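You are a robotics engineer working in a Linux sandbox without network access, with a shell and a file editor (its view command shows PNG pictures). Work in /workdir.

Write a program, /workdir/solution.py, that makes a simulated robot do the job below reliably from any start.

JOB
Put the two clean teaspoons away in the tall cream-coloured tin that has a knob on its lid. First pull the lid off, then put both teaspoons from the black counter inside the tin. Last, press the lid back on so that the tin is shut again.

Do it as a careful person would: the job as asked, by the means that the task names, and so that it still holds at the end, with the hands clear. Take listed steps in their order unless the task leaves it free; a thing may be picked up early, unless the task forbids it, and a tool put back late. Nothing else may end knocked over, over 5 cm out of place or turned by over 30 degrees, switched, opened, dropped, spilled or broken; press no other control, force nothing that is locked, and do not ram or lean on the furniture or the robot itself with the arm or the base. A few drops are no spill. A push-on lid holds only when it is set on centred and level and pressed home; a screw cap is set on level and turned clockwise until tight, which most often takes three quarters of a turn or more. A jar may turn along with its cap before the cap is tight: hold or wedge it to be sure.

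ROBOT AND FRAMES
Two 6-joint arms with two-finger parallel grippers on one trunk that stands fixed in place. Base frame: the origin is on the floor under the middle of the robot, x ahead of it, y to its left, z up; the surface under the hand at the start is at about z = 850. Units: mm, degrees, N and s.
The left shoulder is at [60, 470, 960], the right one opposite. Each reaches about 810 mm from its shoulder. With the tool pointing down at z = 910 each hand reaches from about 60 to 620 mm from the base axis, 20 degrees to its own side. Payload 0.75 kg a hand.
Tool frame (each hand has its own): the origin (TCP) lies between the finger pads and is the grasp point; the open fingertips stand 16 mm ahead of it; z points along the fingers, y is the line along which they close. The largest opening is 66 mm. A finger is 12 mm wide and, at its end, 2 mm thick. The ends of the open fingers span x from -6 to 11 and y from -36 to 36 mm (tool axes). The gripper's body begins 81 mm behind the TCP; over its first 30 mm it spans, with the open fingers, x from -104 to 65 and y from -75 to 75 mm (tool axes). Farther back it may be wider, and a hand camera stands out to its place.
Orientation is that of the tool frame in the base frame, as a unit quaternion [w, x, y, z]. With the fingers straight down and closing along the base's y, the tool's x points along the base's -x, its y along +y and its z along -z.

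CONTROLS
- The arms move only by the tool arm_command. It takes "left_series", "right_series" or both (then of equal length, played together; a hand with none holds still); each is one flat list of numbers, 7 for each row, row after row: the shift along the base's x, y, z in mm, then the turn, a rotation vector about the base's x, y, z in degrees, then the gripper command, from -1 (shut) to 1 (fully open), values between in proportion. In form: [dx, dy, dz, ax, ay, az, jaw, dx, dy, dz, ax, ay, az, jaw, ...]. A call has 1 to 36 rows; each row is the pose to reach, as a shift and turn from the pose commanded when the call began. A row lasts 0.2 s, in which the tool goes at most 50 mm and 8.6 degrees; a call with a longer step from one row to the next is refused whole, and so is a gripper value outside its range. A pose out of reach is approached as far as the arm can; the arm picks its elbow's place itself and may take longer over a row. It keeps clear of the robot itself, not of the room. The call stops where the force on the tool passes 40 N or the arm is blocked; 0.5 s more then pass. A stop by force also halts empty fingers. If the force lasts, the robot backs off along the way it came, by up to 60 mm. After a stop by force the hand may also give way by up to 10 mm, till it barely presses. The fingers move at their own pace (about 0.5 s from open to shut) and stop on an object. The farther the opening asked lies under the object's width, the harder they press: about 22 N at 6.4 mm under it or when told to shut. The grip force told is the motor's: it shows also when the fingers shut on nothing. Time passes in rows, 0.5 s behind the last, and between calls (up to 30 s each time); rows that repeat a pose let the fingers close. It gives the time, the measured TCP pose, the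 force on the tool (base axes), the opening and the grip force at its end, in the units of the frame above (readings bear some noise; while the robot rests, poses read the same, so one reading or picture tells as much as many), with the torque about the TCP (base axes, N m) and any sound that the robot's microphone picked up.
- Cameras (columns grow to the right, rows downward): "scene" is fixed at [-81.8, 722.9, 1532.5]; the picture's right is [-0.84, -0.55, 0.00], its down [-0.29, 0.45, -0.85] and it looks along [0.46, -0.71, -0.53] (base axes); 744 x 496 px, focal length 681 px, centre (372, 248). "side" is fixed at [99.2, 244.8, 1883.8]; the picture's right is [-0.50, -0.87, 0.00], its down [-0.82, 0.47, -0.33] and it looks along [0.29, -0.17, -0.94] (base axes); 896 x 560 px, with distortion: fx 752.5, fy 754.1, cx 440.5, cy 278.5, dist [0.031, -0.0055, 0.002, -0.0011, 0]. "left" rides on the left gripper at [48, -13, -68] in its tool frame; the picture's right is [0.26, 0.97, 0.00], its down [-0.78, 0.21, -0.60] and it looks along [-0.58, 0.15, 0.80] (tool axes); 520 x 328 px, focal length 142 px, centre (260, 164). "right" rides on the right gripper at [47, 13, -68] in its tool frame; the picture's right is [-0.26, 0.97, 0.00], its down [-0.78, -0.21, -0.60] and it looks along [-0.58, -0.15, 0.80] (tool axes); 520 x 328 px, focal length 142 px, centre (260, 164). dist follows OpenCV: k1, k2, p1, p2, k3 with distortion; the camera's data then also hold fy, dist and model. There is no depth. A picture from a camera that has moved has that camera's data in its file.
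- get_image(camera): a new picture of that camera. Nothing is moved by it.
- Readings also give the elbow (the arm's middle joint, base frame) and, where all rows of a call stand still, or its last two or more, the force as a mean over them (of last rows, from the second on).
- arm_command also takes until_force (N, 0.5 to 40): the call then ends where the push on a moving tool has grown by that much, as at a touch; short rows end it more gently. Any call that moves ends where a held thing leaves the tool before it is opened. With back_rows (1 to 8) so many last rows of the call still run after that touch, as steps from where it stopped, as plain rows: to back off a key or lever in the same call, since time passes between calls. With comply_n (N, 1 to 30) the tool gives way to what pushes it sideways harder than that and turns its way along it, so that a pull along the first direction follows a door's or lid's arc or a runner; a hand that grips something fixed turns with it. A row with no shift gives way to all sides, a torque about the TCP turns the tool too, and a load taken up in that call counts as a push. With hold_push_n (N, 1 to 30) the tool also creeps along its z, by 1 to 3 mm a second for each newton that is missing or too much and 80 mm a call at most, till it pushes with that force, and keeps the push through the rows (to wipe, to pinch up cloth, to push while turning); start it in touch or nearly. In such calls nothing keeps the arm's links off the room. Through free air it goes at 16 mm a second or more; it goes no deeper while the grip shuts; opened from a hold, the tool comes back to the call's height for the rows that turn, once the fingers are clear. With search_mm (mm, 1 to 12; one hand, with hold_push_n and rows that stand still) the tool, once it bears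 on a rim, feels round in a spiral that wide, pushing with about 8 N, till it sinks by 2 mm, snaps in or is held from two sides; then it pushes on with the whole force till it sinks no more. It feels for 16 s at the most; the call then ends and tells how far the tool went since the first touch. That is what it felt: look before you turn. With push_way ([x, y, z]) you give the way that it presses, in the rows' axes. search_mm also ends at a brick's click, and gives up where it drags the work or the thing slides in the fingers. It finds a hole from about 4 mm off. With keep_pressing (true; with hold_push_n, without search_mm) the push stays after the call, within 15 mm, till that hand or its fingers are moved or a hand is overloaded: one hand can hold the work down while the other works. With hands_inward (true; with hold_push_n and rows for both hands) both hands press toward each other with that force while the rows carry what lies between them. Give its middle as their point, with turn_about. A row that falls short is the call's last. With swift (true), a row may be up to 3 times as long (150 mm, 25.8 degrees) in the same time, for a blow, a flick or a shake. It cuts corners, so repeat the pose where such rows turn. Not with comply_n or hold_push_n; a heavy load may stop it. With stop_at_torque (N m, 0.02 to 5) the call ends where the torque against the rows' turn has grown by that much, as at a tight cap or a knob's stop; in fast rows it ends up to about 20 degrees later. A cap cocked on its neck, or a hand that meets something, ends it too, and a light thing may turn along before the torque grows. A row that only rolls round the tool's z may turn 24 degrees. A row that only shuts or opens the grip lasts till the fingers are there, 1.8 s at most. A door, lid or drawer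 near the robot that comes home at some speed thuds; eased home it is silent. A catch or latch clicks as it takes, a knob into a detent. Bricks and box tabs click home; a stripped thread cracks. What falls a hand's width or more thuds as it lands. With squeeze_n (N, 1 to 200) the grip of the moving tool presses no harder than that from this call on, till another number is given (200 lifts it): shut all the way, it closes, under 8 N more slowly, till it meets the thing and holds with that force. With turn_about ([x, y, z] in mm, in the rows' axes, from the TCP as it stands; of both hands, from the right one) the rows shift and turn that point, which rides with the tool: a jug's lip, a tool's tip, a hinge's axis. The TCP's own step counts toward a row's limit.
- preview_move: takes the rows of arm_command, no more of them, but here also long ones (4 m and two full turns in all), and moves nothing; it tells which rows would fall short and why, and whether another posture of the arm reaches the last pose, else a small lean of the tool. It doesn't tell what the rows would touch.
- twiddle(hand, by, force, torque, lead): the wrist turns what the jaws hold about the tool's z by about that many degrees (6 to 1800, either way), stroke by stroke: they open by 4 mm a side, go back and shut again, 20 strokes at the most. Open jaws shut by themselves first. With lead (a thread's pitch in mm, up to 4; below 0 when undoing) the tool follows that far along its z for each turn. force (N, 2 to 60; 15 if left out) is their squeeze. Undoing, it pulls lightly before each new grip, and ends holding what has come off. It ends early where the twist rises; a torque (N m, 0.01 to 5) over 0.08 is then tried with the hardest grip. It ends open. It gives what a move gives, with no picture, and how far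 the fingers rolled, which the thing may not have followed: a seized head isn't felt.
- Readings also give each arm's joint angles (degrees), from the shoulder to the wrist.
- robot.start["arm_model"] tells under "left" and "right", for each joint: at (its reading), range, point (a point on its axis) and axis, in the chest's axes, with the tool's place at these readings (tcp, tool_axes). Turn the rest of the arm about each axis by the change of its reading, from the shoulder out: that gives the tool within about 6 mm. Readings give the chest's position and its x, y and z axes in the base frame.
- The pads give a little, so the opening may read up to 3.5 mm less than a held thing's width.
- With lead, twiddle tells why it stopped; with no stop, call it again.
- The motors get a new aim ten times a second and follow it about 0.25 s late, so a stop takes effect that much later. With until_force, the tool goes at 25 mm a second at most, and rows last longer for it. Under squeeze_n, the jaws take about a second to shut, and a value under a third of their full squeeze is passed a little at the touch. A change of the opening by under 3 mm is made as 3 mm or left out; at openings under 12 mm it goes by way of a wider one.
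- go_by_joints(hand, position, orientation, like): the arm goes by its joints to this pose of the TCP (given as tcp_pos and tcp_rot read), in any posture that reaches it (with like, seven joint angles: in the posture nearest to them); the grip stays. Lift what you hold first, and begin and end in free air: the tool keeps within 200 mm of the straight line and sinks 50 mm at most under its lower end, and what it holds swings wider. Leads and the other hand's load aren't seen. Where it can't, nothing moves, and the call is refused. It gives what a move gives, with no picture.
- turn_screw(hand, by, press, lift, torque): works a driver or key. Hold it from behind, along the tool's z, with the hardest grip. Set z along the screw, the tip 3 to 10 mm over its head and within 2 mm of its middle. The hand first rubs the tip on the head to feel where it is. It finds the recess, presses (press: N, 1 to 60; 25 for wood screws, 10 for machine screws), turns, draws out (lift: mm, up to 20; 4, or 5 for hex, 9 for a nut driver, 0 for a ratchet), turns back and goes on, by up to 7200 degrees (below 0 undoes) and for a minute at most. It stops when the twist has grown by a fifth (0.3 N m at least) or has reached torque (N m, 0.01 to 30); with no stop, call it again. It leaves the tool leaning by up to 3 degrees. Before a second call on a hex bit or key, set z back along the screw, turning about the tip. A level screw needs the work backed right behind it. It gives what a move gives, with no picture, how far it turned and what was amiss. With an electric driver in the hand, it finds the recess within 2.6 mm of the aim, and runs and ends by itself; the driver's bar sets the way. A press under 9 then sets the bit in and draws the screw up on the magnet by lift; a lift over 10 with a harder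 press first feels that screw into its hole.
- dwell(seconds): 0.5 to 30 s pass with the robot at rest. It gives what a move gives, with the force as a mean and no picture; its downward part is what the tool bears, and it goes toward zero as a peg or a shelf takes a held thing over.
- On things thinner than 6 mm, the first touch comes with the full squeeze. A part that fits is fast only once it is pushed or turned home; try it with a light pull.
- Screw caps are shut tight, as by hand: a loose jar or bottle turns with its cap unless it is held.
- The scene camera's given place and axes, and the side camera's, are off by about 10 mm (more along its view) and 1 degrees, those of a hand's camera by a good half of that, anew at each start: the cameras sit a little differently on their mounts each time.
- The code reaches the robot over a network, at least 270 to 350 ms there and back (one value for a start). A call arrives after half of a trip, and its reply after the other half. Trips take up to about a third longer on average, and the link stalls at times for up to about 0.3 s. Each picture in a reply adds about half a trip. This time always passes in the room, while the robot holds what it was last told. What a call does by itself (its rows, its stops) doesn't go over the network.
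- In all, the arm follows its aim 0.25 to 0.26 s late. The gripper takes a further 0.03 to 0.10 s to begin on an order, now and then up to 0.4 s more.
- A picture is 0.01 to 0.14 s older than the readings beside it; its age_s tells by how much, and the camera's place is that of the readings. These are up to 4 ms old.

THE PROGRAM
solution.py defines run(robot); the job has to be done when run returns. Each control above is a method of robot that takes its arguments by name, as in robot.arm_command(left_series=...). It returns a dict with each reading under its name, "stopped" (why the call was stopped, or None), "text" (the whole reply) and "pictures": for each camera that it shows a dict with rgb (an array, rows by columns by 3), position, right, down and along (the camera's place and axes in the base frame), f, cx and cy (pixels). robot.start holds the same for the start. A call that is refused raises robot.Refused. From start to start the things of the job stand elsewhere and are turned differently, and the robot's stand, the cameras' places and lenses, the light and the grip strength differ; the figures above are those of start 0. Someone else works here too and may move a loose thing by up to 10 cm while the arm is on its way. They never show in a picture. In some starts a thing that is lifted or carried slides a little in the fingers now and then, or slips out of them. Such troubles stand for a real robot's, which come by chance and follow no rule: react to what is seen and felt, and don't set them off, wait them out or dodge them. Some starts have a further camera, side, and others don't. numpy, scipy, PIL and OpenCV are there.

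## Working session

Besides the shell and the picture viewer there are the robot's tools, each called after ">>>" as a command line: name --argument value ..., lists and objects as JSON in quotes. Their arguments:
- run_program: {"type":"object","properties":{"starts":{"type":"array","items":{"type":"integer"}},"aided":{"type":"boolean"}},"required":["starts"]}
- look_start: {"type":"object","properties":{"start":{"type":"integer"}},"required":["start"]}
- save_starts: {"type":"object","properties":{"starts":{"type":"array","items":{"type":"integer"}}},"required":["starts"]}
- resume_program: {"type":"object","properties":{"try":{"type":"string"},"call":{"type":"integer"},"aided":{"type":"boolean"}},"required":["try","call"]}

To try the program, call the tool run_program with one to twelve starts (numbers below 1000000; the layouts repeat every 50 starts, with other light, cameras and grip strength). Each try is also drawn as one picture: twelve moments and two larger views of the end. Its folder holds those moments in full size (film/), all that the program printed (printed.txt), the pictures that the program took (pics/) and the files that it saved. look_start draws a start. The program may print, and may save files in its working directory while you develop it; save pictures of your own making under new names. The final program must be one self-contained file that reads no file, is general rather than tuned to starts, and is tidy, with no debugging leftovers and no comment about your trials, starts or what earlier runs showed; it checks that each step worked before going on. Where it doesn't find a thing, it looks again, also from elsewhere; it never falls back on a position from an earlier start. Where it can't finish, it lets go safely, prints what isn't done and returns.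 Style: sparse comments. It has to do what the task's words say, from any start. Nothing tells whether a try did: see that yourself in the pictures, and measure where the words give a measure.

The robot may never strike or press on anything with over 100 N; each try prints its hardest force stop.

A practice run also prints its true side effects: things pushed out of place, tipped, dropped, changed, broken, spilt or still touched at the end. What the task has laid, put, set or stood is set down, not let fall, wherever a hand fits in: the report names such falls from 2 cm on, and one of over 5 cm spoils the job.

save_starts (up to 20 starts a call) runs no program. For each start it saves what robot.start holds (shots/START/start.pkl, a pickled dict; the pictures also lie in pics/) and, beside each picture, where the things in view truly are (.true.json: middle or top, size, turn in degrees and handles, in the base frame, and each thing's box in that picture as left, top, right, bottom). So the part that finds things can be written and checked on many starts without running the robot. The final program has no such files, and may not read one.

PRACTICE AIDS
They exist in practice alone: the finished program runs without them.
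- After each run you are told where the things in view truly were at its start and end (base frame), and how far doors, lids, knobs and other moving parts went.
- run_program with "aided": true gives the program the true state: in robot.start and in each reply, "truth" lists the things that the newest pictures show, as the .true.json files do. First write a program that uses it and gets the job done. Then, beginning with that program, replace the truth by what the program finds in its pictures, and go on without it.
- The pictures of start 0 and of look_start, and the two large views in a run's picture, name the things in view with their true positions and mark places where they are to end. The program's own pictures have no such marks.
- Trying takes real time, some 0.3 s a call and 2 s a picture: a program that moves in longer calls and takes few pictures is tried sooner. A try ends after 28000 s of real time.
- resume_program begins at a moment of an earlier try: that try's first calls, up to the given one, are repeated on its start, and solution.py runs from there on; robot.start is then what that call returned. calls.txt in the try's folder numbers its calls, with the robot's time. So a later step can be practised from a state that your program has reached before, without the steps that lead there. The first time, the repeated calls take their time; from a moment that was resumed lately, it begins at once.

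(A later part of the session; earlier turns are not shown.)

View /workdir/tmp/s.png

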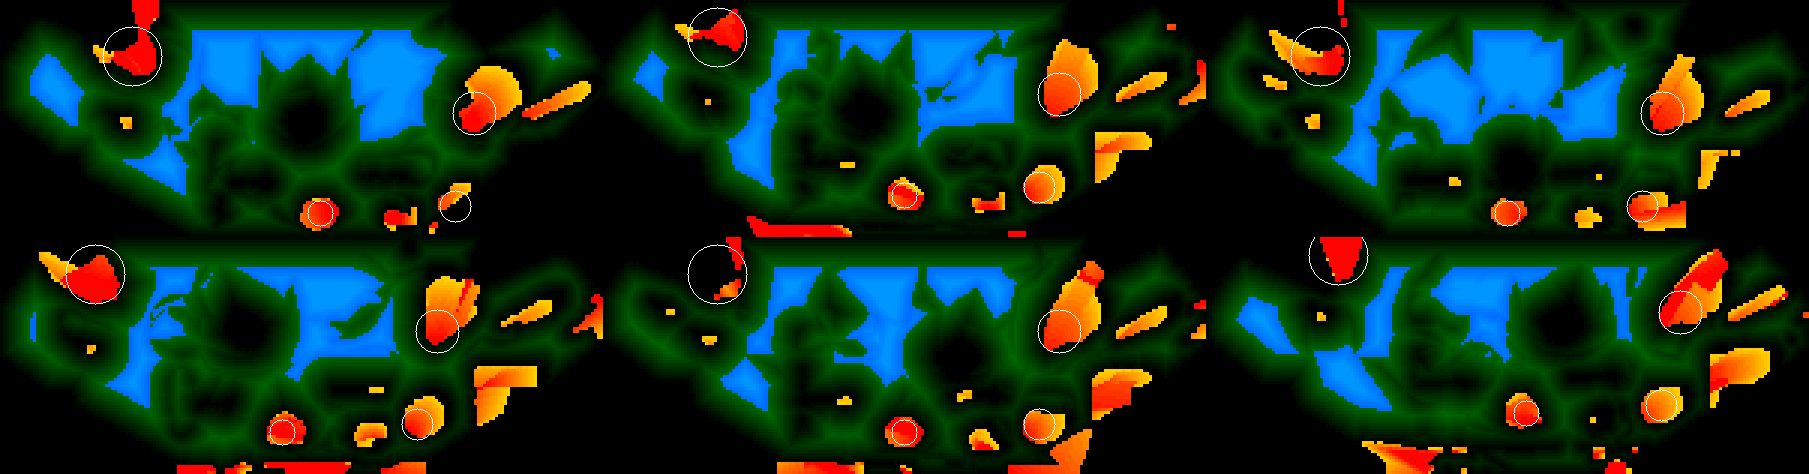

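```bash
cd /workdir && ls && cat build.sh && wc -l src/*.py && cat src/a_head.py src/b_arm.py
```

```text
build.sh
dev
mont.py
pics
runs
shots
show.py
solution.py
src
start0
tmp
tools_summ.py
#!/bin/bash
cd /workdir; cat src/a_head.py src/dbg.py $(ls src/[b-y]_*.py) "$@" > solution.py
   68 src/a_head.py
  230 src/b_arm.py
  265 src/c_view.py
   88 src/d_spoon.py
   33 src/dbg.py
  149 src/e_eye.py
  109 src/f_room.py
  223 src/g_plan.py
  441 src/h_job.py
 1606 total
"""Put both teaspoons into the cream tin: pull the lid, stow the spoons, press the lid home."""
import contextlib
import itertools
import math
from dataclasses import dataclass

import cv2
import numpy as np
from scipy import ndimage
from scipy.optimize import least_squares
from scipy.spatial.transform import Rotation

UP = np.array([0.0, 0.0, 1.0])
COUNTER = 850.0
TIN_RADIUS, TIN_HEIGHT = 53.0, 135.0
RIM = COUNTER + TIN_HEIGHT
LID_RADIUS = 56.0
KNOB_RISE = 39.0  # middle of the knob over the lid's lower edge
LID_SHUT = RIM - 14.0  # height of that edge on the shut tin
SPOON_LENGTH = 140.0
FINGERTIP = np.array([3.5, 0.0, 16.0])
MAX_OPENING, SPOON_OPENING = 66.0, 32.0
NOTHING = np.zeros((0, 3))


class Failure(Exception):
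    """A step did not work."""


def unit(v):
    return v / np.linalg.norm(v, axis=-1, keepdims=True)


def turn(vector):
    return Rotation.from_rotvec(vector, degrees=True).as_matrix()


def turn_vector(matrix):
    return Rotation.from_matrix(matrix).as_rotvec(degrees=True)


def heading(degrees):
    return np.array([math.cos(math.radians(degrees)), math.sin(math.radians(degrees)), 0.0])


def bearing(v):
    return math.degrees(math.atan2(v[1], v[0]))


def wrap(degrees):
    return (degrees + 180.0) % 360.0 - 180.0


def at_height(p, z):
    return np.array([p[0], p[1], z], float)


def flat_distance(a, b):
    return math.hypot(a[0] - b[0], a[1] - b[1])


def tool_axes(azimuth, tilt):
    """Fingers leaning by tilt from straight down toward azimuth, and closing level."""
    z = math.sin(math.radians(tilt)) * heading(azimuth) - math.cos(math.radians(tilt)) * UP
    y = heading(azimuth + 90.0)
    return np.column_stack([np.cross(y, z), y, z])


class Chain:
    """Kinematics of one arm: shoulder yaw and pitch, elbow bend, and the wrist's roll, bend and roll."""

    LOWEST = np.array([-120.0, -60.0, 30.0, -165.0, 10.0, -166.0])
    HIGHEST = np.array([120.0, 77.0, 150.0, 165.0, 122.0, 166.0])
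    RESERVE = np.array([5.0, 2.0, 14.0, 7.0, 4.0, 7.0])  # beyond what plans may use, for corrections

    def __init__(self, model, chest):
        points = np.array(model["point"]) + chest
        self.shoulder, elbow, wrist = points[1], points[3], points[5]
        self.upper = np.linalg.norm(elbow - self.shoulder)
        self.fore = np.linalg.norm(wrist - elbow)
        self.hand = np.linalg.norm(np.array(model["tcp"]) + chest - wrist)
        self.skew = np.eye(3)  # from the tool's axes as read to its true ones

    def forward(self, q):
        upper = Rotation.from_euler("ZY", q[..., :2], degrees=True).as_matrix()
        fore = upper @ turn(q[..., 2:3] * [0.0, 1.0, 0.0])
        axes = fore @ Rotation.from_euler("ZYZ", q[..., 3:], degrees=True).as_matrix()
        wrist = self.shoulder + self.upper * upper[..., 2] + self.fore * fore[..., 2]
        return wrist + self.hand * axes[..., 2], axes @ self.skew

    def links(self, p, axes):
        """Elbow and wrist for tool poses; the elbow is NaN out of reach."""
        wrist = p - self.hand * axes @ self.skew[2]
        length = np.linalg.norm(wrist - self.shoulder, axis=-1, keepdims=True)
        line = (wrist - self.shoulder) / length
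        along = (self.upper ** 2 - self.fore ** 2 + length ** 2) / (2 * length)
        with np.errstate(invalid="ignore"):
            rise = np.sqrt(self.upper ** 2 - along ** 2)
        return self.shoulder + along * line + rise * unit(UP - line[..., 2:] * line), wrist

    def inverse(self, p, axes):
        def between(a, b, about):
            return np.degrees(np.arctan2((np.cross(a, b) * about).sum(-1), (a * b).sum(-1)))

        elbow, wrist = self.links(p, axes)
        axes = axes @ self.skew.T
        upper, fore, hand = elbow - self.shoulder, unit(wrist - elbow), axes[..., 2]
        side, bend = unit(np.cross(UP, wrist - self.shoulder)), unit(np.cross(fore, hand))
        return np.stack([between(heading(90.0), side, UP), between(UP, upper, side), between(upper, fore, side),
                         between(side, bend, fore), between(fore, hand, bend), between(bend, axes[..., 1], hand)], -1)

    def reaches(self, p, axes, reserve=0.0):
        q = self.inverse(p, axes)
        return ((q > self.LOWEST - reserve * self.RESERVE) & (q < self.HIGHEST + reserve * self.RESERVE)).all(-1)


class Link:
    """The robot's controls together with its newest readings."""

    def __init__(self, robot):
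        self.robot = robot
        self.readings = dict(robot.start)
        self.sounds = []
        self.count = 0  #D

    def call(self, control, **arguments):
        reply = getattr(self.robot, control)(**arguments)
        self.readings.update(reply)
        if reply.get("heard"):
            self.sounds.append(str(reply["heard"]))
        self.count += 1  #D
        if reply.get("heard") or reply.get("stopped"): log("  !!", reply.get("heard"), reply.get("stopped"))  #D
        return reply

    def heard(self, sound):
        return any(sound in heard for heard in self.sounds)


class Arm:
    """Moves one hand, making up for how far its soft joints trail their command."""

    def __init__(self, link, side):
        self.link, self.side = link, side
        self.chain = Chain(link.readings["arm_model"][side], np.array(link.readings["chest position"], float))
        self.shoulder = self.chain.shoulder
        self.lag = np.array([[0.15, 2.35, 0.8, 0.2, 0.35, 0.2], [-0.15, 0.2, 0.0, -0.2, -0.15, -0.2]])  # falling, rising angle
        self.opening = MAX_OPENING
        self.load = NOTHING  # points of what the hand holds, in the tool frame
        self.command = self.p, self.axes

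    def read(self, name):
        return self.link.readings[f"{self.side}_{name}"]

    @property
    def p(self):
        return np.array(self.read("tcp_pos"), float)

    @property
    def axes(self):
        w, x, y, z = self.read("tcp_rot")
        return Rotation.from_quat([x, y, z, w]).as_matrix() @ self.chain.skew

    @property
    def q(self):
        return self.chain.inverse(self.p, self.axes)

    @property
    def width(self):
        return float(self.read("grip_width"))

    @property
    def stretched(self):
        return self.q[2] < 48

    def azimuth(self, point):
        return bearing(point - self.shoulder)

    def unskew(self, change):
        self.chain.skew = self.chain.skew @ change
        self.command = self.command[0], self.command[1] @ change

    def sync(self):
        """Makes the commanded pose known, by commanding the present one in free air."""
        self.command = self.p, self.axes
        self.link.call("go_by_joints", hand=self.side, position=self.read("tcp_pos"),
                       orientation=self.read("tcp_rot"), like=self.read("joint angles"))
        self.report("sync", self.command[0])  #D

    def send(self, poses, **options):
        """Plays commanded poses; False where the robot stopped them."""
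        rows, last = [], self.command
        for p, axes in poses:
            swing = turn_vector(axes @ last[1].T)
            count = math.ceil(max(np.linalg.norm(p - last[0]) / 48, np.linalg.norm(swing) / 8.2, 1))
            rows += [(last[0] + (p - last[0]) * k / count, turn(swing * k / count) @ last[1])
                     for k in range(1, count + 1)]
            last = p, axes
        jaw = 2 * self.opening / MAX_OPENING - 1
        for first in range(0, len(rows), 36):
            part = rows[first:first + 36]
            series = [[*(p - self.command[0]), *turn_vector(axes @ self.command[1].T), jaw] for p, axes in part]
            reply = self.link.call("arm_command", **{f"{self.side}_series": np.ravel(series).tolist()}, **options)
            if reply["stopped"]:
                self.command = self.p, self.axes
                if "left the tool" in reply["stopped"]:
                    self.load = NOTHING
                    raise Failure(f"something slipped out of the {self.side} hand")
                return False
            self.command = part[-1]
        return True

    def weight(self, q):
        """How a posture scales the lag: the shoulder's grows with the reach."""
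        upper, fore = np.radians([q[1], q[1] + q[2]])
        reach = self.chain.upper * math.sin(upper) + self.chain.fore * math.sin(fore)
        return np.array([1.0, (reach + 80) / 500, 1.0, 1.0, 1.0, 1.0])

    def follow(self, path, free=True):
        """Runs through joint postures; in free air it learns the lag from where it ends."""
        reference = self.q
        lag = (reference - self.chain.inverse(*self.command)) / self.weight(reference)
        way, poses = np.full(6, -1), []
        if not free or np.abs(lag - self.lag.mean(0)).max() > 2.5:
            lag = np.clip(lag, self.lag[1], self.lag[0])
        for q in path:
            moved = np.abs(q - reference) > 0.04
            way = np.where(moved, q > reference, way)
            lag = np.where(moved, np.where(q > reference, self.lag[1], self.lag[0]), lag)
            reference = np.where(moved, q, reference)
            poses.append(self.chain.forward(q - lag * self.weight(q)))
        done = self.send(poses)
        if done and free:
            with open("lag.txt", "a") as f: print(int(self.side == "left"), len(self.load), *np.round(self.q, 2), *way, *np.round(self.q - self.chain.inverse(*self.command), 3), *np.round(path[-1] - path[0], 2), *np.round(self.q - path[-1], 3), *self.read("wrist_force"), file=f)  #D
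            error = np.clip(self.q - path[-1], -0.5, 0.5)
            for joint in np.flatnonzero(way >= 0):
                self.lag[way[joint], joint] += 0.5 * error[joint]
            self.lag[0] = np.maximum(self.lag[0], self.lag[1])
        return done

    def line(self, p, axes, step, start=None):
        """Postures along a straight line, easing into its end."""
        p0, axes0 = start or (self.p, self.axes)
        swing = turn_vector(axes @ axes0.T)
        count = math.ceil(max(np.linalg.norm(p - p0) / step, np.linalg.norm(swing) / 6.0, 1))
        parts = np.append(np.arange(1, count), [count - 0.3, count]) / count
        return self.chain.inverse(p0 + parts[:, None] * (p - p0), turn(parts[:, None] * swing) @ axes0)

    def move(self, p, axes=None, step=20.0, free=True):
        """Goes straight. A stretched arm may sense a force that is not there, so in free air it starts again."""
        axes = self.axes if axes is None else axes
        for _ in range(3):
            path = self.line(p, axes, step)
            if np.isnan(path).any():
                raise Failure(f"the {self.side} hand cannot reach {np.round(p).tolist()}")
            done = self.follow(path, free)
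            self.report("move", p)  #D
            if done or not self.stretched:
                break
        if free and not done:
            raise Failure(f"the {self.side} arm was stopped")
        return done

    def settle(self, p, axes, tolerance=1.0, step=10.0, tries=4):
        for _ in range(tries):
            self.move(p, axes, step)
            if np.linalg.norm(self.p - p) < tolerance:
                return

    def touch_down(self, p, axes, most=24.0):
        """Goes down to a pose and on, until the hand stops sinking."""
        height = p[2] + 7
        while height > p[2] - most:
            before = self.p[2]
            height = min(height, before) - 3
            done = self.move(at_height(p, height), axes, 5.0, free=False)
            if not done or (before - self.p[2] < 1.3 and self.p[2] - height > 3.2):
                return
        raise Failure(f"the {self.side} hand did not come to rest on the counter")

    def relax(self, share):
        """Stops pushing on what the hand touches; with a share near 1 the arm is about to rise."""
        parts = np.array([0.5, share, share, 0.5, 0.5, 0.5])
        lag = (parts * self.lag[0] + (1 - parts) * self.lag[1]) * self.weight(self.q)
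        self.send([self.chain.forward(self.q - lag)] * 2)
        self.report("relax")  #D

    def grip(self, opening, **options):
        self.opening = opening
        self.send([self.command] * 2, **options)
        self.report("grip")  #D

    def release(self, opening):
        self.load = NOTHING
        self.grip(opening)

    def report(self, tag, goal=None):  #D
        log(f"[{self.link.count}] {self.side[0]} {tag} t={self.link.readings['t']} p={self.p} err={None if goal is None else self.p - goal} tilt={math.degrees(math.acos(min(1, -self.axes[2, 2]))):.1f} F={self.read('wrist_force')} w={self.width} e={np.round(self.q - self.chain.inverse(*self.command), 2).tolist()}")  #D
```

```bash
cd /workdir && cat src/f_room.py src/g_plan.py
```

```text
def surface(corners, spacing=16.0):
    """Points all over the faces of a box."""
    low, high = corners.min(0), corners.max(0)
    points = box(*(np.linspace(a, b, math.ceil((b - a) / spacing) + 1) for a, b in zip(low, high)))
    return points[((points == low) | (points == high)).any(1)]


HAND = np.vstack([surface(block) for block in HAND_BLOCKS])


def finger_points(opening):
    rings = np.stack([finger_hull(opening, side).reshape(4, 4, 3) for side in (1, -1)])
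    parts = np.linspace(0.0, 1.0, 4)[:, None, None, None, None]
    return ((1 - parts) * rings[:, :-1] + parts * rings[:, 1:]).reshape(-1, 3)


def placed(points, p, axes):
    """Points of the tool frame in the base frame, for one pose or many."""
    return p[..., None, :] + points @ np.swapaxes(axes, -1, -2)


def post_gap(points, centre, radius, top, hollow=False):
    """Distance from a cylinder that stands on the counter."""
    out = np.linalg.norm(points[..., :2] - centre[:2], axis=-1) - radius
    return np.hypot(out if hollow else np.maximum(out, 0), np.maximum(points[..., 2] - top, 0))


def rod_gap(points, a, b):
    part = np.clip((points - a) @ (b - a) / ((b - a) @ (b - a)), 0, 1)
    return np.linalg.norm(points - a - part[..., None] * (b - a), axis=-1)


class Room:
    """What is in the way: the tin, its lid, and all space through which no view has seen bare counter."""

    CELL = 8.0
    RANGE = 600.0

    def __init__(self):
        self.cells = grid(np.arange(272.0, 900, self.CELL), np.arange(-800.0, 801, self.CELL),
                          np.arange(COUNTER + 4, COUNTER + 165, self.CELL))
        self.seen, self.empty = np.zeros((2, *self.cells.shape[:3]), bool)
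        self.space = np.zeros(self.cells.shape[:2])  # radius of bare counter that one view showed about each place
        self.distance = None
        self.tin = None
        self.lid = None  # its lower edge's middle, while it is not in a hand

    @staticmethod
    def things(view):
        """The pixels that are brighter, more coloured or more speckled than the counter."""
        def solid(mask):
            mask = cv2.morphologyEx(mask.astype(np.uint8) | view.hidden, cv2.MORPH_CLOSE, disc(6))
            _, patches, stats, _ = cv2.connectedComponentsWithStats(1 - mask)
            return mask | (stats[patches, cv2.CC_STAT_AREA] < 1200)

        plain = (view.bright > 1.7) | (np.abs(view.warm) > 0.3) | (np.abs(view.green) > 0.12)
        plain = cv2.morphologyEx(plain.astype(np.uint8), cv2.MORPH_OPEN, disc(1))
        level = np.log(view.bright)
        grain = ndimage.median_filter(np.abs(cv2.GaussianBlur(level, (0, 0), 0.7) - cv2.GaussianBlur(level, (0, 0), 2.0)), 9)
        speckled = grain > 2.4 * np.median(grain[(view.hidden == 0) & (np.abs(level) < 0.27)])
        speckled = cv2.morphologyEx(speckled.astype(np.uint8), cv2.MORPH_OPEN, disc(2))
        return cv2.dilate(solid(plain), disc(2)) | cv2.erode(solid(plain | speckled), disc(2))

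    def carve(self, view):
        thing = self.things(view)
        uv = view.project(self.cells)
        shown = view.shows(uv) & (np.linalg.norm(self.cells - view.position, axis=-1) < self.RANGE)
        cell = np.rint(uv[shown]).astype(int)
        empty = np.zeros_like(shown)
        empty[shown] = thing[cell[:, 1], cell[:, 0]] == 0
        self.seen |= shown
        self.empty |= empty
        self.space = np.maximum(self.space, self.CELL * ndimage.distance_transform_edt(np.pad(empty[..., 0], 1))[1:-1, 1:-1])
        self.distance = None

    def forget(self, centre, radius):
        self.empty[post_gap(self.cells, centre, radius, np.inf) == 0] = True
        self.distance = None

    def clutter(self):
        """Cells of the things that stand up from the counter."""
        filled = np.logical_and.accumulate(self.seen & ~self.empty, axis=2)
        return filled & ndimage.binary_opening(filled[..., 3], np.ones((2, 2)))[..., None]

    def bare_spots(self, radius, stride=2):
        spots = self.cells[::stride, ::stride, 0][self.space[::stride, ::stride] >= radius]
        return spots[self.tin_gap(spots) > radius] - 4 * UP

    def clutter_gap(self, points):
        if self.distance is None:
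            self.distance = (ndimage.distance_transform_edt(~self.clutter()) - 0.5) * self.CELL
        inside = np.clip(points, self.cells[0, 0, 0], self.cells[-1, -1, -1])
        cell = np.rint((inside - self.cells[0, 0, 0]) / self.CELL).astype(int)
        return np.hypot(self.distance[cell[..., 0], cell[..., 1], cell[..., 2]], np.linalg.norm(points - inside, axis=-1))

    def tin_gap(self, points, hollow=False):
        """Distance from the tin and from its lid."""
        gap = np.full(points.shape[:-1], np.inf)
        if self.tin is not None:
            gap = post_gap(points, self.tin, TIN_RADIUS, RIM, hollow)
        if self.lid is not None:
            gap = np.minimum(gap, post_gap(points, self.lid, LID_RADIUS, self.lid[2] + 24))
            gap = np.minimum(gap, post_gap(points, self.lid, 10.0, self.lid[2] + 44))
        return gap

    def gap(self, points):
        return np.minimum(self.clutter_gap(points), self.tin_gap(points))


@dataclass(frozen=True)
class Grasp:
    """How to pinch a spoon: how far from the handle's end, which end leads, and the fingers' lean toward that end."""

    station: float
    bowl_first: bool
    lean: float

    def poses(self, middles, yaws):
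        """The tool's poses, with the fingertips on the counter, for spoons that lie so."""
        axes = tool_axes(180 * self.bowl_first, -self.lean)
        p = [self.station - SPOON_LENGTH / 2, 0.0, 0.0] - at_height(axes @ (FINGERTIP - [0.1 * self.lean, 0.0, 0.0]), 0.0)
        p[2] = -(finger_hull(0.0, 1)[:4] @ axes[2]).min()
        turns = turn(np.multiply.outer(yaws, UP))
        return middles + turns @ p, turns @ axes

    def pose(self, spoon):
        return self.poses(spoon.middle, spoon.yaw)

    def load(self):
        """The held spoon's spine in the tool frame, the leading end first."""
        spoon = Spoon(np.zeros(3), 0.0)
        p, axes = self.pose(spoon)
        return ((spoon.spine() - p) @ axes)[::-1 if self.bowl_first else 1]

    @property
    def release(self):
        """The opening through which the trailing end can slide."""
        return 22.0 if self.bowl_first else 44.0

    @property
    def cost(self):
        return 0.2 * abs(self.lean) + 0.5 * abs(self.station - 50) + 25 * (self.station < 45)


GRASPS = [Grasp(*values) for values in itertools.product((45, 56, 68, 80), (True, False), range(-36, 37, 12))]
GRASPS.append(Grasp(38, True, 36))  # reaches farthest, but has little to pinch


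@dataclass
class Drop:
    """A straight way into the tin: the tool's places at its two ends, from the middle of the rim."""

    entry: np.ndarray
    end: np.ndarray
    axes: np.ndarray
    cost: float


@dataclass
class Pick:
    """The next move of a spoon: into the tin, or to a stage on the counter from which it can go in."""

    cost: float
    arm: Arm
    grasp: Grasp
    stage: Spoon = None


def tightness(gap):
    return np.where(gap > 3, 2 * np.maximum(26 - gap, 0) + 6 * np.maximum(12 - gap, 0), np.inf)


class Planner:
    """Finds poses and ways that the arms reach without touching anything."""

    DETOUR = 55.0

    def __init__(self, arms, eyes, room):
        self.arms, self.eyes, self.room = arms, eyes, room
        self.misses = []  # grasps that have failed

    def other(self, arm):
        return self.arms[arm is self.arms[0]]

    def gaps(self, arm, p, axes, points=None):
        """For tool poses: how near the forearm, the hand and its load come to things or to the other arm."""
        if points is None:
            points = np.vstack([HAND, finger_points(arm.opening), arm.load])
        points = placed(points, p, axes)
        gap = np.minimum(self.room.gap(points), points[..., 2] - COUNTER)
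        other = self.other(arm)
        elbow, wrist = other.chain.links(other.p, other.axes)
        gap = np.minimum(gap, rod_gap(points, elbow, wrist) - 55)
        gap = np.minimum(gap, rod_gap(points, wrist, other.p - 50 * other.axes[:, 2]) - 90)
        elbow, wrist = arm.chain.links(p, axes)
        return np.minimum(gap.min(-1), self.room.gap(0.3 * elbow + 0.7 * wrist) - 40)

    def route(self, arm, p, axes, pace):
        """Postures from the present one to a pose, over an arch as high as needed."""
        if not arm.chain.reaches(p, axes, reserve=1.0):
            raise Failure(f"the {arm.side} hand cannot reach {np.round(p).tolist()}")
        start, goal, routes = arm.q, arm.chain.inverse(p, axes), []
        for rise in (0, 4, 8, 13, 19, 26, 34):
            raised = np.clip([start, goal] + rise * np.array([0, -1, 0, 0, 1, 0]),
                             Chain.LOWEST - Chain.RESERVE, Chain.HIGHEST + Chain.RESERVE)
            corners = np.vstack([start, raised, goal] if rise else [start, goal])
            lengths = np.append(0, np.cumsum(np.abs(np.diff(corners, axis=0) / [1, 1, 1, 1.8, 1.8, 1.8]).max(1)))
            parts = np.linspace(0, 1, math.ceil(1.3 * lengths[-1] / pace) + 2)
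            parts -= 0.7 * np.sin(2 * np.pi * parts) / (2 * np.pi) * 0.6
            path = np.column_stack([np.interp(parts * lengths[-1], lengths, column) for column in corners.T])
            places, turns = arm.chain.forward(path)
            gaps = self.gaps(arm, places, turns)
            needed = [gaps[end] - 5 + 0.25 * np.linalg.norm(places - places[end], axis=1) for end in (0, -1)]
            spare = (gaps - np.minimum(28, np.minimum(*needed))).min()
            if spare >= 0:
                return path[1:]
            routes.append((spare, path[1:]))
        spare, path = max(routes, key=lambda route: route[0])
        log("  tight route", spare)  #D
        if spare < -18:
            raise Failure(f"no free way for the {arm.side} hand")
        return path

    def vantage(self, arm, target, swing=0.0, nearest=235):
        """A pose from which the hand's camera sees a place just past the fingertips."""
        azimuth = arm.azimuth(target) + swing
        for distance, dip in itertools.product(range(nearest, 600, 20), (44, 36, 52, 28, 62)):
            axes = tool_axes(azimuth, 80 - dip)
            camera = target - distance * tool_axes(azimuth, 90 - dip)[:, 2]
            p = camera - axes @ self.eyes.mounts[arm.side][0]
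            if arm.chain.reaches(p, axes) and self.gaps(arm, p, axes) > 35:
                return p, axes
        raise Failure(f"the {arm.side} hand finds no place to look from")

    def knob_pose(self, arm, knob, tilt):
        axes = tool_axes(arm.azimuth(knob), tilt)
        return knob - axes @ [3.0, 0.0, 2.0], axes

    def knob_tilt(self, arm):
        """The steepest hold on the knob in which the arm can lift the lid off the tin."""
        for tilt in (48, 52, 56, 60, 64):
            if arm.chain.reaches(*self.knob_pose(arm, at_height(self.room.tin, LID_SHUT + KNOB_RISE + 42), tilt)):
                return tilt
        raise Failure("the tin is out of reach")

    def lid_spot(self, arm, tilt, spoons):
        """A bare place for the lid, near the tin but out of the way of the spoons."""
        tin = self.room.tin
        front = min([tin[0]] + [spoon.middle[0] + 60 for spoon in spoons])
        for radius, apart in ((100, 190), (85, 160), (72, 120)):
            spots = [spot for spot in self.room.bare_spots(radius)
                     if spot[0] >= front and flat_distance(spot, tin) > 150
                     and all(flat_distance(spot, spoon.middle) > apart for spoon in spoons)]
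            for spot in sorted(spots, key=lambda spot: flat_distance(spot, tin) + 0.4 * flat_distance(spot, arm.shoulder)):
                p, axes = self.knob_pose(arm, spot + KNOB_RISE * UP, tilt)
                places = np.array([p, p + 150 * UP, p - 70 * axes[:, 2] + 10 * UP, p + 25 * heading(arm.azimuth(p))])
                if arm.chain.reaches(places, axes).all() and self.gaps(arm, places, axes, HAND).min() > 15:
                    return spot
        raise Failure("no free place for the lid")

    def grasp_costs(self, arm, grasp, middles, yaws):
        """How poor a grasp is for each of these spoons; infinite where it or the way down to it is barred."""
        p, axes = grasp.poses(middles, yaws)
        places = p + np.array([-12.0, 0, 35, 70, 105])[:, None, None] * UP
        usable = arm.chain.reaches(places, axes).all(0)
        places, axes = places[1:, usable], axes[usable]
        fingers = placed(finger_points(SPOON_OPENING), places, axes)
        near = np.where(fingers[..., 2] > COUNTER + 50, self.room.gap(fingers), self.room.tin_gap(fingers))
        costs = np.full(len(p), np.inf)
        costs[usable] = tightness(np.minimum(self.gaps(arm, places, axes, HAND), near.min(-1)).min(0))
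        return costs + grasp.cost + 40 * self.misses.count(grasp)

    def drop(self, arm, grasp):
        """The way into the tin that lets the spoon go low, and so slanted that it settles under the rim."""
        tin, load = self.room.tin, grasp.load()
        spine = load[0] - load[-1]
        slant, foot, height, back, swing = grid([-32, -25, -18, *range(18, 54, 7)], np.arange(0.0, 29, 7),
                                                np.arange(35.0, 106, 7), [0.0, 0.35, 0.7, 1.0],
                                                [-17, -8, 0, 8, 17]).reshape(-1, 5).T
        foot = foot * np.sign(slant)
        mouth = foot - back * np.tan(np.radians(slant)) * (TIN_HEIGHT + 18 - height)
        turns = turn((arm.azimuth(tin) + swing)[:, None] * UP)
        pitch = math.degrees(math.atan2(spine[2], spine[0])) - slant
        ahead, axes = turns[..., 0], turns @ turn(pitch[:, None] * heading(90)) @ tool_axes(0, 90)
        end = foot[:, None] * ahead + (height - TIN_HEIGHT)[:, None] * UP - axes @ load[0]
        entry = mouth[:, None] * ahead + 18 * UP - axes @ load[0]
        weight = np.linalg.norm((end + axes @ load[5 if grasp.bowl_first else 9])[:, :2], axis=1)
        cost = (0.6 * height + 0.7 * np.abs(mouth) + 1.5 * np.maximum(21 - np.abs(foot), 0) + 0.3 * np.abs(swing)
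                + 2 * np.maximum(weight - 20, 0) + 25 * (not grasp.bowl_first))
        ends = tin + np.array([entry, end])
        usable = (np.abs(mouth) < 28) & (weight < 40) & arm.chain.reaches(ends, axes, reserve=0.8).all(0)
        ends, axes = ends[:, usable], axes[usable]
        gap = self.room.tin_gap(placed(np.vstack([finger_points(grasp.release), load]), ends[1], axes), hollow=True).min(1)
        stretch = np.maximum(Chain.LOWEST - arm.chain.inverse(ends, axes), 0).max((0, 2))
        cost = cost[usable] + 3 * np.maximum(19 - gap, 0) + 7 * stretch
        for k in sorted(np.flatnonzero(gap > 11), key=lambda k: cost[k]):
            if self.room.gap(placed(HAND, np.linspace(*ends[:, k], 3), axes[k])).min() > 12:
                return Drop(*(ends[:, k] - tin), axes[k], cost[k])
        return None

    def pick(self, spoon, others, detour=True):
        """The cheapest way to get a spoon into the tin, at once or after laying it down elsewhere."""
        drops = {(arm, grasp): drop.cost for arm in self.arms for grasp in GRASPS
                 if grasp.lean >= 0 and (drop := self.drop(arm, grasp))}
        here = {(arm, grasp): self.grasp_costs(arm, grasp, spoon.middle[None], [spoon.yaw])[0]
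                for arm in self.arms for grasp in GRASPS}
        picks = [Pick(here[key] + cost, *key) for key, cost in drops.items()]
        if detour and drops and min(pick.cost for pick in picks) > min(drops.values()) + self.DETOUR:
            picks += self.detours(spoon, others, here, drops)
        best = min(picks, key=lambda pick: pick.cost, default=None)
        if best is None or best.cost == np.inf:
            raise Failure("there is no way to get a teaspoon into the tin")
        return best

    def detours(self, spoon, others, here, drops):
        stages = [(spot, yaw) for spot in self.room.bare_spots(88, 5) for yaw in range(0, 360, 30)
                  if flat_distance(spot, spoon.middle) < 450 and all(flat_distance(spot, o.middle) > 165 for o in others)]
        if not stages:
            return []
        middles, yaws = (np.array(column, float) for column in zip(*stages))
        onward = np.full(len(stages), np.inf)
        for arm in self.arms:
            for key in sorted((key for key in drops if key[0] is arm), key=lambda key: drops[key] + key[1].cost)[:4]:
                onward = np.minimum(onward, self.grasp_costs(*key, middles, yaws) + drops[key])
        onward += self.DETOUR + 0.03 * np.linalg.norm(middles - spoon.middle, axis=1)
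        picks = []
        for key in sorted(here, key=here.get)[:8]:
            costs = here[key] + self.grasp_costs(*key, middles, yaws) - key[1].cost + onward
            picks.append(Pick(costs.min(), *key, Spoon(middles[costs.argmin()], yaws[costs.argmin()])))
        return picks
```

```bash
cd /workdir && cat src/h_job.py
```

```text
class Hold:
    """Where the lid sits in a hand, kept up to date by that hand's camera."""

    def __init__(self, arm, eyes, lid):
        self.arm, self.eyes = arm, eyes
        self.origin, self.axis = (lid.origin - arm.p) @ arm.axes, lid.axis @ arm.axes
        self.upright = self.axis if lid.axis[2] < math.cos(math.radians(7)) else UP @ arm.axes
        self.look()
        self.bias = turn(np.degrees(np.cross(self.axis, self.upright)))

    def look(self):
        arm = self.arm
        lid = Round(LID, arm.p + arm.axes @ self.origin, arm.axes @ self.axis)
        view = self.eyes.look(arm.side)
        for slack in (8.0, 3.0):
            lid.fit(view, slack, slack, slack)
        check(self.eyes, lid)  #D
        if arm.width < 12:
            arm.load = NOTHING
            raise Failure("the lid slipped out of the fingers")
        if lid.match > 0.4:
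            self.origin, self.axis = (lid.origin - arm.p) @ arm.axes, lid.axis @ arm.axes
        arm.load = (lid.parts()[0][1][::3] - arm.p) @ arm.axes

    def pose(self, origin, lean=np.zeros(3)):
        """The tool's pose that puts the lid's origin at a place, turned by lean from level."""
        upright = self.bias @ self.axis
        axes = tool_axes(self.arm.azimuth(origin), math.degrees(math.acos(-upright[2])))
        axes = turn(lean) @ turn(np.degrees(np.cross(axes @ upright, UP))) @ axes
        return origin - axes @ self.origin, axes


class Watch:
    """One hand keeps an eye on the tin while the other works over it."""

    def __init__(self, arm, eyes, tin):
        self.arm, self.eyes, self.origin = arm, eyes, tin.origin
        self.first = eyes.look(arm.side)

    def drift(self):
        """How far the tin has slid; Failure if it has been moved more than a little."""
        view = self.eyes.look(self.arm.side)
        view.paint(view.hidden, self.origin + revolve([(72.0, -20.0), (72.0, 90.0)]))
        self.first.hidden = view.hidden
        before, now = (Round(TIN, self.origin).fit(shot, 10.0, 0.5, 0.5) for shot in (self.first, view))
        log("    drift", now.origin - before.origin, before.match, now.match, now.support)  #D
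        if now.match < 0.7 * before.match or flat_distance(now.origin, before.origin) > 15:
            raise Failure("the tin has been moved")
        return at_height(now.origin - before.origin, 0.0)


class Job:
    PERCHES = [((45, 450, 24), (45, 400, 0), (15, 500, 15)), ((55, 480, 15), (28, 400, 10), (-8, 450, 15))]

    def __init__(self, robot):
        self.link = Link(robot)
        self.arms = [Arm(self.link, side) for side in ("left", "right")]
        self.eyes = Eyes(self.link, self.arms)
        self.room = Room()
        self.plan = Planner(self.arms, self.eyes, self.room)
        self.troubles = (Failure, robot.Refused)
        self.perches = itertools.cycle(self.PERCHES)
        self.spoons, self.unsure = [], False  # those on the counter, and whether they have to be sought afresh
        self.stowed, self.shut = 0, True

    def attempt(self, step, tries=4):
        """Repeats a step until it works; each step begins by looking how things stand."""
        for left in reversed(range(tries)):
            try:
                return step()
            except self.troubles as trouble:
                log("TROUBLE", step.__name__, trouble)  #D
                print("  trouble:", step.__name__, self.link.count, trouble)  #D
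                self.clear_hands()
                if not left:
                    raise Failure(str(trouble)) from trouble

    # Getting about

    def travel(self, arm, p, axes):
        for _ in range(4):
            done = arm.follow(self.plan.route(arm, p, axes, 3.0 if len(arm.load) else 4.5))
            arm.report("travel", p)  #D
            if done:
                return
        raise Failure(f"the {arm.side} arm was stopped")

    def perch(self, arm, inward, out, tilt, up=145.0):
        """Goes high over the counter, turned by so many degrees toward the robot's middle."""
        azimuth = -inward * np.sign(arm.shoulder[1])
        p = arm.shoulder + out * heading(azimuth) + up * UP
        if np.linalg.norm(arm.p - p) > 15:
            self.travel(arm, p, tool_axes(azimuth, tilt))

    def park(self, *arms):
        for arm in arms:
            self.perch(arm, 0, 330, 20, up=190.0)

    def look_at(self, arm, target, swing=0.0, nearest=235):
        if arm.opening < MAX_OPENING:
            arm.grip(MAX_OPENING)
        self.travel(arm, *self.plan.vantage(arm, target, swing, nearest))
        return self.eyes.look(arm.side)

    def clear_hands(self):
        """Lowers whatever is still held onto what lies under it, lets go and draws back."""
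        for arm in self.arms:
            with contextlib.suppress(*self.troubles):
                if len(arm.load):
                    depths = np.arange(0.0, 300, 3)
                    gaps = self.plan.gaps(arm, arm.p - depths[:, None] * UP, arm.axes)
                    arm.move(arm.p - depths[np.argmax(~(gaps > 3))] * UP, step=10.0, free=False)
            with contextlib.suppress(*self.troubles):
                arm.release(max(arm.opening, 44.0))
                self.park(arm)

    # Finding things

    def tour(self):
        """Views of the counter from both hands and from the fixed cameras."""
        views, perches = [], next(self.perches)
        for arm in self.arms:
            arm.opening = MAX_OPENING
            for place in perches:
                self.perch(arm, *place)
                views.append(self.eyes.look(arm.side))
            self.park(arm)
        return views + [self.eyes.look(name) for name in self.eyes.fixed]

    def circle_tin(self):
        views = []
        for arm in self.arms:
            for swing in (-22, 22):
                with contextlib.suppress(Failure):
                    views.append(self.look_at(arm, self.room.tin - 35 * UP, swing))
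            self.park(arm)
        return views

    def spoons_in(self, views, least=0.8):
        for view in views:
            view.paint(view.hidden, self.room.tin + 1.06 * TIN[0][1])
        spoons = distinct([spoon for view in views for spoon in find_spoons(view) if spoon.match > least], 60.0)
        log("spoons", [(s.middle, round(s.yaw), round(s.match, 2)) for s in spoons])  #D
        return spoons

    def spot_tin(self, views):
        tins = [tin.origin for view in views if (tin := find_round(view, (SHUT_TIN, OPEN_TIN), RIM))]
        if not tins:
            raise Failure("the tin is nowhere to be seen")
        self.room.tin = at_height(np.median(tins, axis=0), RIM)

    def survey(self):
        for arm in self.arms:
            arm.sync()
            for inward, tilt in ((18, 55), (5, 65), (30, 60)):
                self.perch(arm, inward, 440, tilt, up=200.0)
                if self.eyes.calibrate(arm):
                    break
            self.park(arm)
        views = self.tour()
        self.spot_tin(views)
        self.room.lid = at_height(self.room.tin, LID_SHUT)
        views += self.circle_tin()
        for arm in self.arms:
            own = [view for view in views if view.name == arm.side]
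            skew = hand_skew([(view, tin) for view in own if (tin := find_round(view, (SHUT_TIN,), RIM))])
            log("skew", arm.side, turn_vector(skew))  #D
            arm.unskew(skew)
            for view in own:
                view.unskew(skew)
                self.room.carve(view)
        self.room.forget(self.room.tin, TIN_RADIUS + 30)
        self.spoons = self.spoons_in(views)

    def locate(self, arm, shapes, origin, nearest=235):
        """Looks closely at the tin or the lid where it was last seen, then from other sides."""
        for swing in (0, -25, 25):
            view = self.look_at(arm, origin + shapes[0][0][1].mean(0) / 2, swing, nearest)
            found = max((Round(shape, origin).fit(view, 25.0) for shape in shapes), key=lambda fit: fit.match)
            if found.match < 0.8 or not found.fits(view):
                found = find_round(view, shapes, origin[2])
            if found:
                check(self, found.fit(view, 6.0))  #D
                return found.fit(view, 6.0)
        return None

    def find_tin(self, arm):
        """Whether the tin is open or has the lid on, and where this arm has to seek it."""
        tin = self.locate(arm, (OPEN_TIN, SHUT_TIN), self.room.tin)
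        if tin is None:
            self.spot_tin(self.tour())
            raise Failure("the tin is not where it was")
        self.room.tin = at_height(tin.origin, RIM)
        if tin.shape is SHUT_TIN:
            self.room.lid = at_height(tin.origin, LID_SHUT)
        return tin

    def find_lid(self, arm):
        lid = None if self.room.lid is None else self.locate(arm, (LID,), at_height(self.room.lid, COUNTER))
        if lid is None:
            lids = [lid for view in self.tour() + self.circle_tin()
                    if (lid := find_round(view, (LID,), COUNTER)) and flat_distance(lid.origin, self.room.tin) > 95]
            if not lids:
                raise Failure("the lid is nowhere to be seen")
            lid = max(lids, key=lambda lid: lid.match * lid.support)
        self.room.lid = at_height(lid.origin, COUNTER)
        return lid

    def watch(self, arm):
        """Posts the other hand to watch the tin."""
        other = self.plan.other(arm)
        tin = self.locate(other, (OPEN_TIN, SHUT_TIN), self.room.tin, nearest=320)
        if tin is None:
            raise Failure("the tin is not where it was")
        return Watch(other, self.eyes, tin)

    # The lid

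    def lid_arm(self):
        places = [place for place in (self.room.tin, self.room.lid) if place is not None]
        return min(self.arms, key=lambda arm: max(flat_distance(arm.shoulder, place) for place in places))

    def take_lid(self, arm, lid, tilt):
        """Closes in on the knob by sight and grips it."""
        for back in (70.0, 30.0):
            p, axes = self.plan.knob_pose(arm, lid.origin + KNOB_RISE * lid.axis, tilt)
            if back > 50:
                self.travel(arm, p - back * axes[:, 2] + 8 * UP, axes)
            else:
                arm.move(p - back * axes[:, 2], axes)
            view = self.eyes.look(arm.side)
            lid = Round(LID, lid.origin, lid.axis).fit(view, 10.0, 6.0, 3.0)
            check(self, lid)  #D
            if lid.match < 0.35 or sample(view.maps["wood"], view.project(lid.parts()[-1][1].mean(0)[None]))[0] < 0.3:
                raise Failure("the lid is not where it was")
        arm.settle(*self.plan.knob_pose(arm, lid.origin + KNOB_RISE * lid.axis, tilt))
        arm.grip(0.0)
        if not 14 < arm.width < 25:
            raise Failure("the fingers missed the knob")
        self.room.lid = None
        return Hold(arm, self.eyes, lid)

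    def leave_lid(self, arm, origin):
        arm.release(MAX_OPENING)
        self.room.lid = origin
        arm.move(arm.p - 50 * arm.axes[:, 2] + 20 * UP, free=False)

    def lay_lid(self, arm, hold, spot):
        self.travel(arm, *hold.pose(spot + 35 * UP))
        hold.look()
        arm.move(*hold.pose(spot + 14 * UP), step=8.0, free=False)
        arm.touch_down(*hold.pose(spot))
        arm.relax(0.5)
        self.leave_lid(arm, spot)

    def open_tin(self):
        """Ends with the tin seen open and its lid seen on the counter."""
        arm = self.lid_arm()
        self.park(self.plan.other(arm))
        tin = self.find_tin(arm)
        if tin.shape is SHUT_TIN:
            tilt = self.plan.knob_tilt(arm)
            spot = self.plan.lid_spot(arm, tilt, self.spoons)
            watch = self.watch(arm)
            hold = self.take_lid(arm, Round(LID, tin.origin + (LID_SHUT - RIM) * UP), tilt)
            start = arm.p
            arm.move(start + 38 * UP, step=6.0, free=False)
            self.shut = False
            try:
                watch.drift()
            except Failure:
                arm.move(start, step=6.0, free=False)
                self.leave_lid(arm, at_height(self.room.tin, LID_SHUT))
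                raise
            hold.look()
            self.lay_lid(arm, hold, spot)
            if self.find_tin(arm).shape is SHUT_TIN:
                raise Failure("the lid is still on the tin")
        return arm, self.find_lid(arm)

    def seat_lid(self, arm, hold, rim):
        """Hooks the lid's near edge over the rim, lowers the far edge and presses; True once it has snapped home."""
        near = -heading(arm.azimuth(rim))
        lean = 12 * np.cross(UP, near)
        arm.move(*hold.pose(rim + 14 * near + 26 * UP, lean))
        arm.settle(*hold.pose(rim + 14 * near + 16 * UP, lean))
        lid_check(self, arm, hold, rim)  #D
        self.link.sounds.clear()
        steps = [(14, 4, 1), (-3, 4, 1), (-6, -7, 0), (0, -8, 0)] + [(0, -depth, 0) for depth in range(14, 36, 4)]
        for shift, rise, part in steps:
            done = arm.move(*hold.pose(rim + shift * near + rise * UP, part * lean), step=4.0, free=False)
            if self.link.heard("snap") or not done:
                break
        return self.link.heard("snap")

    def close_tin(self):
        arm, lid = self.open_tin()
        watch = self.watch(arm)
        tilt = self.plan.knob_tilt(arm)
        p, axes = self.plan.knob_pose(arm, self.room.tin + (KNOB_RISE + 5) * UP, tilt)
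        self.travel(arm, p - 35 * axes[:, 2], axes)
        rim = Round(OPEN_TIN, self.room.tin).fit(self.eyes.look(arm.side), 10.0, 6.0, 3.0)
        check(self, rim)  #D
        if rim.match < 0.5:
            raise Failure("the tin is not where it was")
        hold = self.take_lid(arm, lid, tilt)
        try:
            arm.move(arm.p + 25 * UP, step=8.0, free=False)
            self.travel(arm, *hold.pose(rim.origin + 32 * UP))
            for aside in (0.0, 4.0, -4.0):
                hold.look()
                if self.seat_lid(arm, hold, rim.origin + watch.drift() + aside * heading(arm.azimuth(rim.origin) + 90)):
                    break
                print("  no snap", self.link.count)  #D
                arm.move(*hold.pose(rim.origin + 32 * UP), step=6.0, free=False)
            else:
                raise Failure("the lid does not go home")
        except self.troubles:
            if len(arm.load):
                self.lay_lid(arm, hold, at_height(lid.origin, COUNTER))
            raise
        arm.relax(0.35)
        self.leave_lid(arm, at_height(rim.origin, LID_SHUT))
        if self.link.heard("pop") or self.find_tin(arm).shape is not SHUT_TIN:
            raise Failure("the lid did not stay on")
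        self.shut = True

    # The spoons

    def sight_spoon(self, arm, spoon, search):
        view = self.eyes.look(arm.side)
        guesses = [spoon] + [seen for seen in (find_spoons(view) if search else [])
                             if flat_distance(seen.middle, spoon.middle) < 30 and abs(wrap(seen.yaw - spoon.yaw)) < 20]
        seen = max((guess.refitted(view, close=True) for guess in guesses), key=lambda seen: seen.match)
        check(self, seen)  #D
        if seen.match < 0.5:
            raise Failure("a teaspoon is not where it was")
        return seen

    def take_spoon(self, arm, grasp, spoon):
        """Closes in on a spoon by sight and pinches its handle; gives the place where it lay."""
        p, axes = grasp.pose(spoon)
        self.travel(arm, p + 100 * UP, axes)
        for rise in (30.0, 14.0):
            spoon = self.sight_spoon(arm, spoon, search=rise > 20)
            spoon.middle[2] = (spoon.middle[2] + COUNTER) / 2 if rise < 20 else spoon.middle[2]
            p, axes = grasp.pose(spoon)
            arm.opening = SPOON_OPENING
            arm.move(p + rise * UP, axes, rise / 2)
        arm.touch_down(p, axes)
        arm.relax(0.65)
        arm.grip(0.0)
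        if not 3.0 < arm.width < 14:
            self.plan.misses.append(grasp)
            arm.grip(SPOON_OPENING)
            arm.move(p + 60 * UP, axes, 10.0, free=False)
            raise Failure("the fingers missed a teaspoon")
        arm.load = grasp.load()
        arm.move(p + 25 * UP, axes, 8.0, free=False)
        arm.move(p + 70 * UP, axes)
        return spoon

    def lay_spoon(self, arm, grasp, spoon):
        p, axes = grasp.pose(spoon)
        self.travel(arm, p + 70 * UP, axes)
        arm.move(p + 16 * UP, axes, 12.0, free=False)
        arm.touch_down(p, axes)
        arm.relax(0.65)
        arm.release(SPOON_OPENING)
        arm.move(p + 70 * UP, axes, 12.0, free=False)

    def insert(self, arm, grasp, drop, watch):
        self.travel(arm, self.room.tin + drop.entry, drop.axes)
        tin = self.room.tin + watch.drift()
        arm.settle(tin + drop.entry, drop.axes, 3.0, tries=2)
        spoon_check(self, arm)  #D
        arm.move(tin + drop.end, drop.axes, 10.0, free=False)
        spoon_check(self, arm)  #D
        arm.release(grasp.release)
        arm.move(tin + drop.entry, drop.axes, free=False)

    def stow_spoon(self):
        self.park(*self.arms)
        if self.unsure or not self.spoons:
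            self.spoons = self.spoons_in(self.tour() + self.circle_tin(), 0.72)
        if not self.spoons:
            if self.stowed < 2:
                raise Failure("no teaspoon is to be seen on the counter")
            return
        self.unsure = True
        spoon, *others = self.spoons
        pick = self.plan.pick(spoon, others)
        if pick.stage:
            log("detour", pick.arm.side, pick.grasp, pick.stage.middle, pick.stage.yaw)  #D
            self.take_spoon(pick.arm, pick.grasp, spoon)
            self.lay_spoon(pick.arm, pick.grasp, pick.stage)
            self.park(pick.arm)
            spoon, pick = pick.stage, self.plan.pick(pick.stage, others, detour=False)
        arm, grasp = pick.arm, pick.grasp
        self.find_tin(arm)
        drop = self.plan.drop(arm, grasp)
        if drop is None:
            raise Failure("the tin is out of reach with a teaspoon")
        log("stow", arm.side, grasp, drop.cost)  #D
        watch = self.watch(arm)
        spoon = self.take_spoon(arm, grasp, spoon)
        try:
            self.insert(arm, grasp, drop, watch)
        except self.troubles:
            if len(arm.load):
                self.lay_spoon(arm, grasp, spoon)
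            elif flat_distance(arm.p, self.room.tin + drop.end) < 60:
                self.stowed += 1
            raise
        self.stowed += 1
        self.find_tin(arm)
        self.spoons = distinct(others + self.spoons_in([self.eyes.look(side) for side in self.eyes.mounts]), 60.0)
        self.unsure = len(self.spoons) > len(others)

    def work(self):
        self.attempt(self.survey, 3)
        self.attempt(self.open_tin)
        try:
            for _ in range(5):
                if self.spoons or self.stowed < 2:
                    self.attempt(self.stow_spoon, 5)
        finally:
            self.attempt(self.close_tin)
            self.clear_hands()


def run(robot):
    job = Job(robot)
    try:
        job.work()
    except Failure as failure:
        print(f"Stopped: {failure}.")
    if job.spoons or job.stowed < 2:
        print("Not done: the teaspoons are not both in the tin.")
    if not job.shut:
        print("Not done: the tin is not shut.")
```

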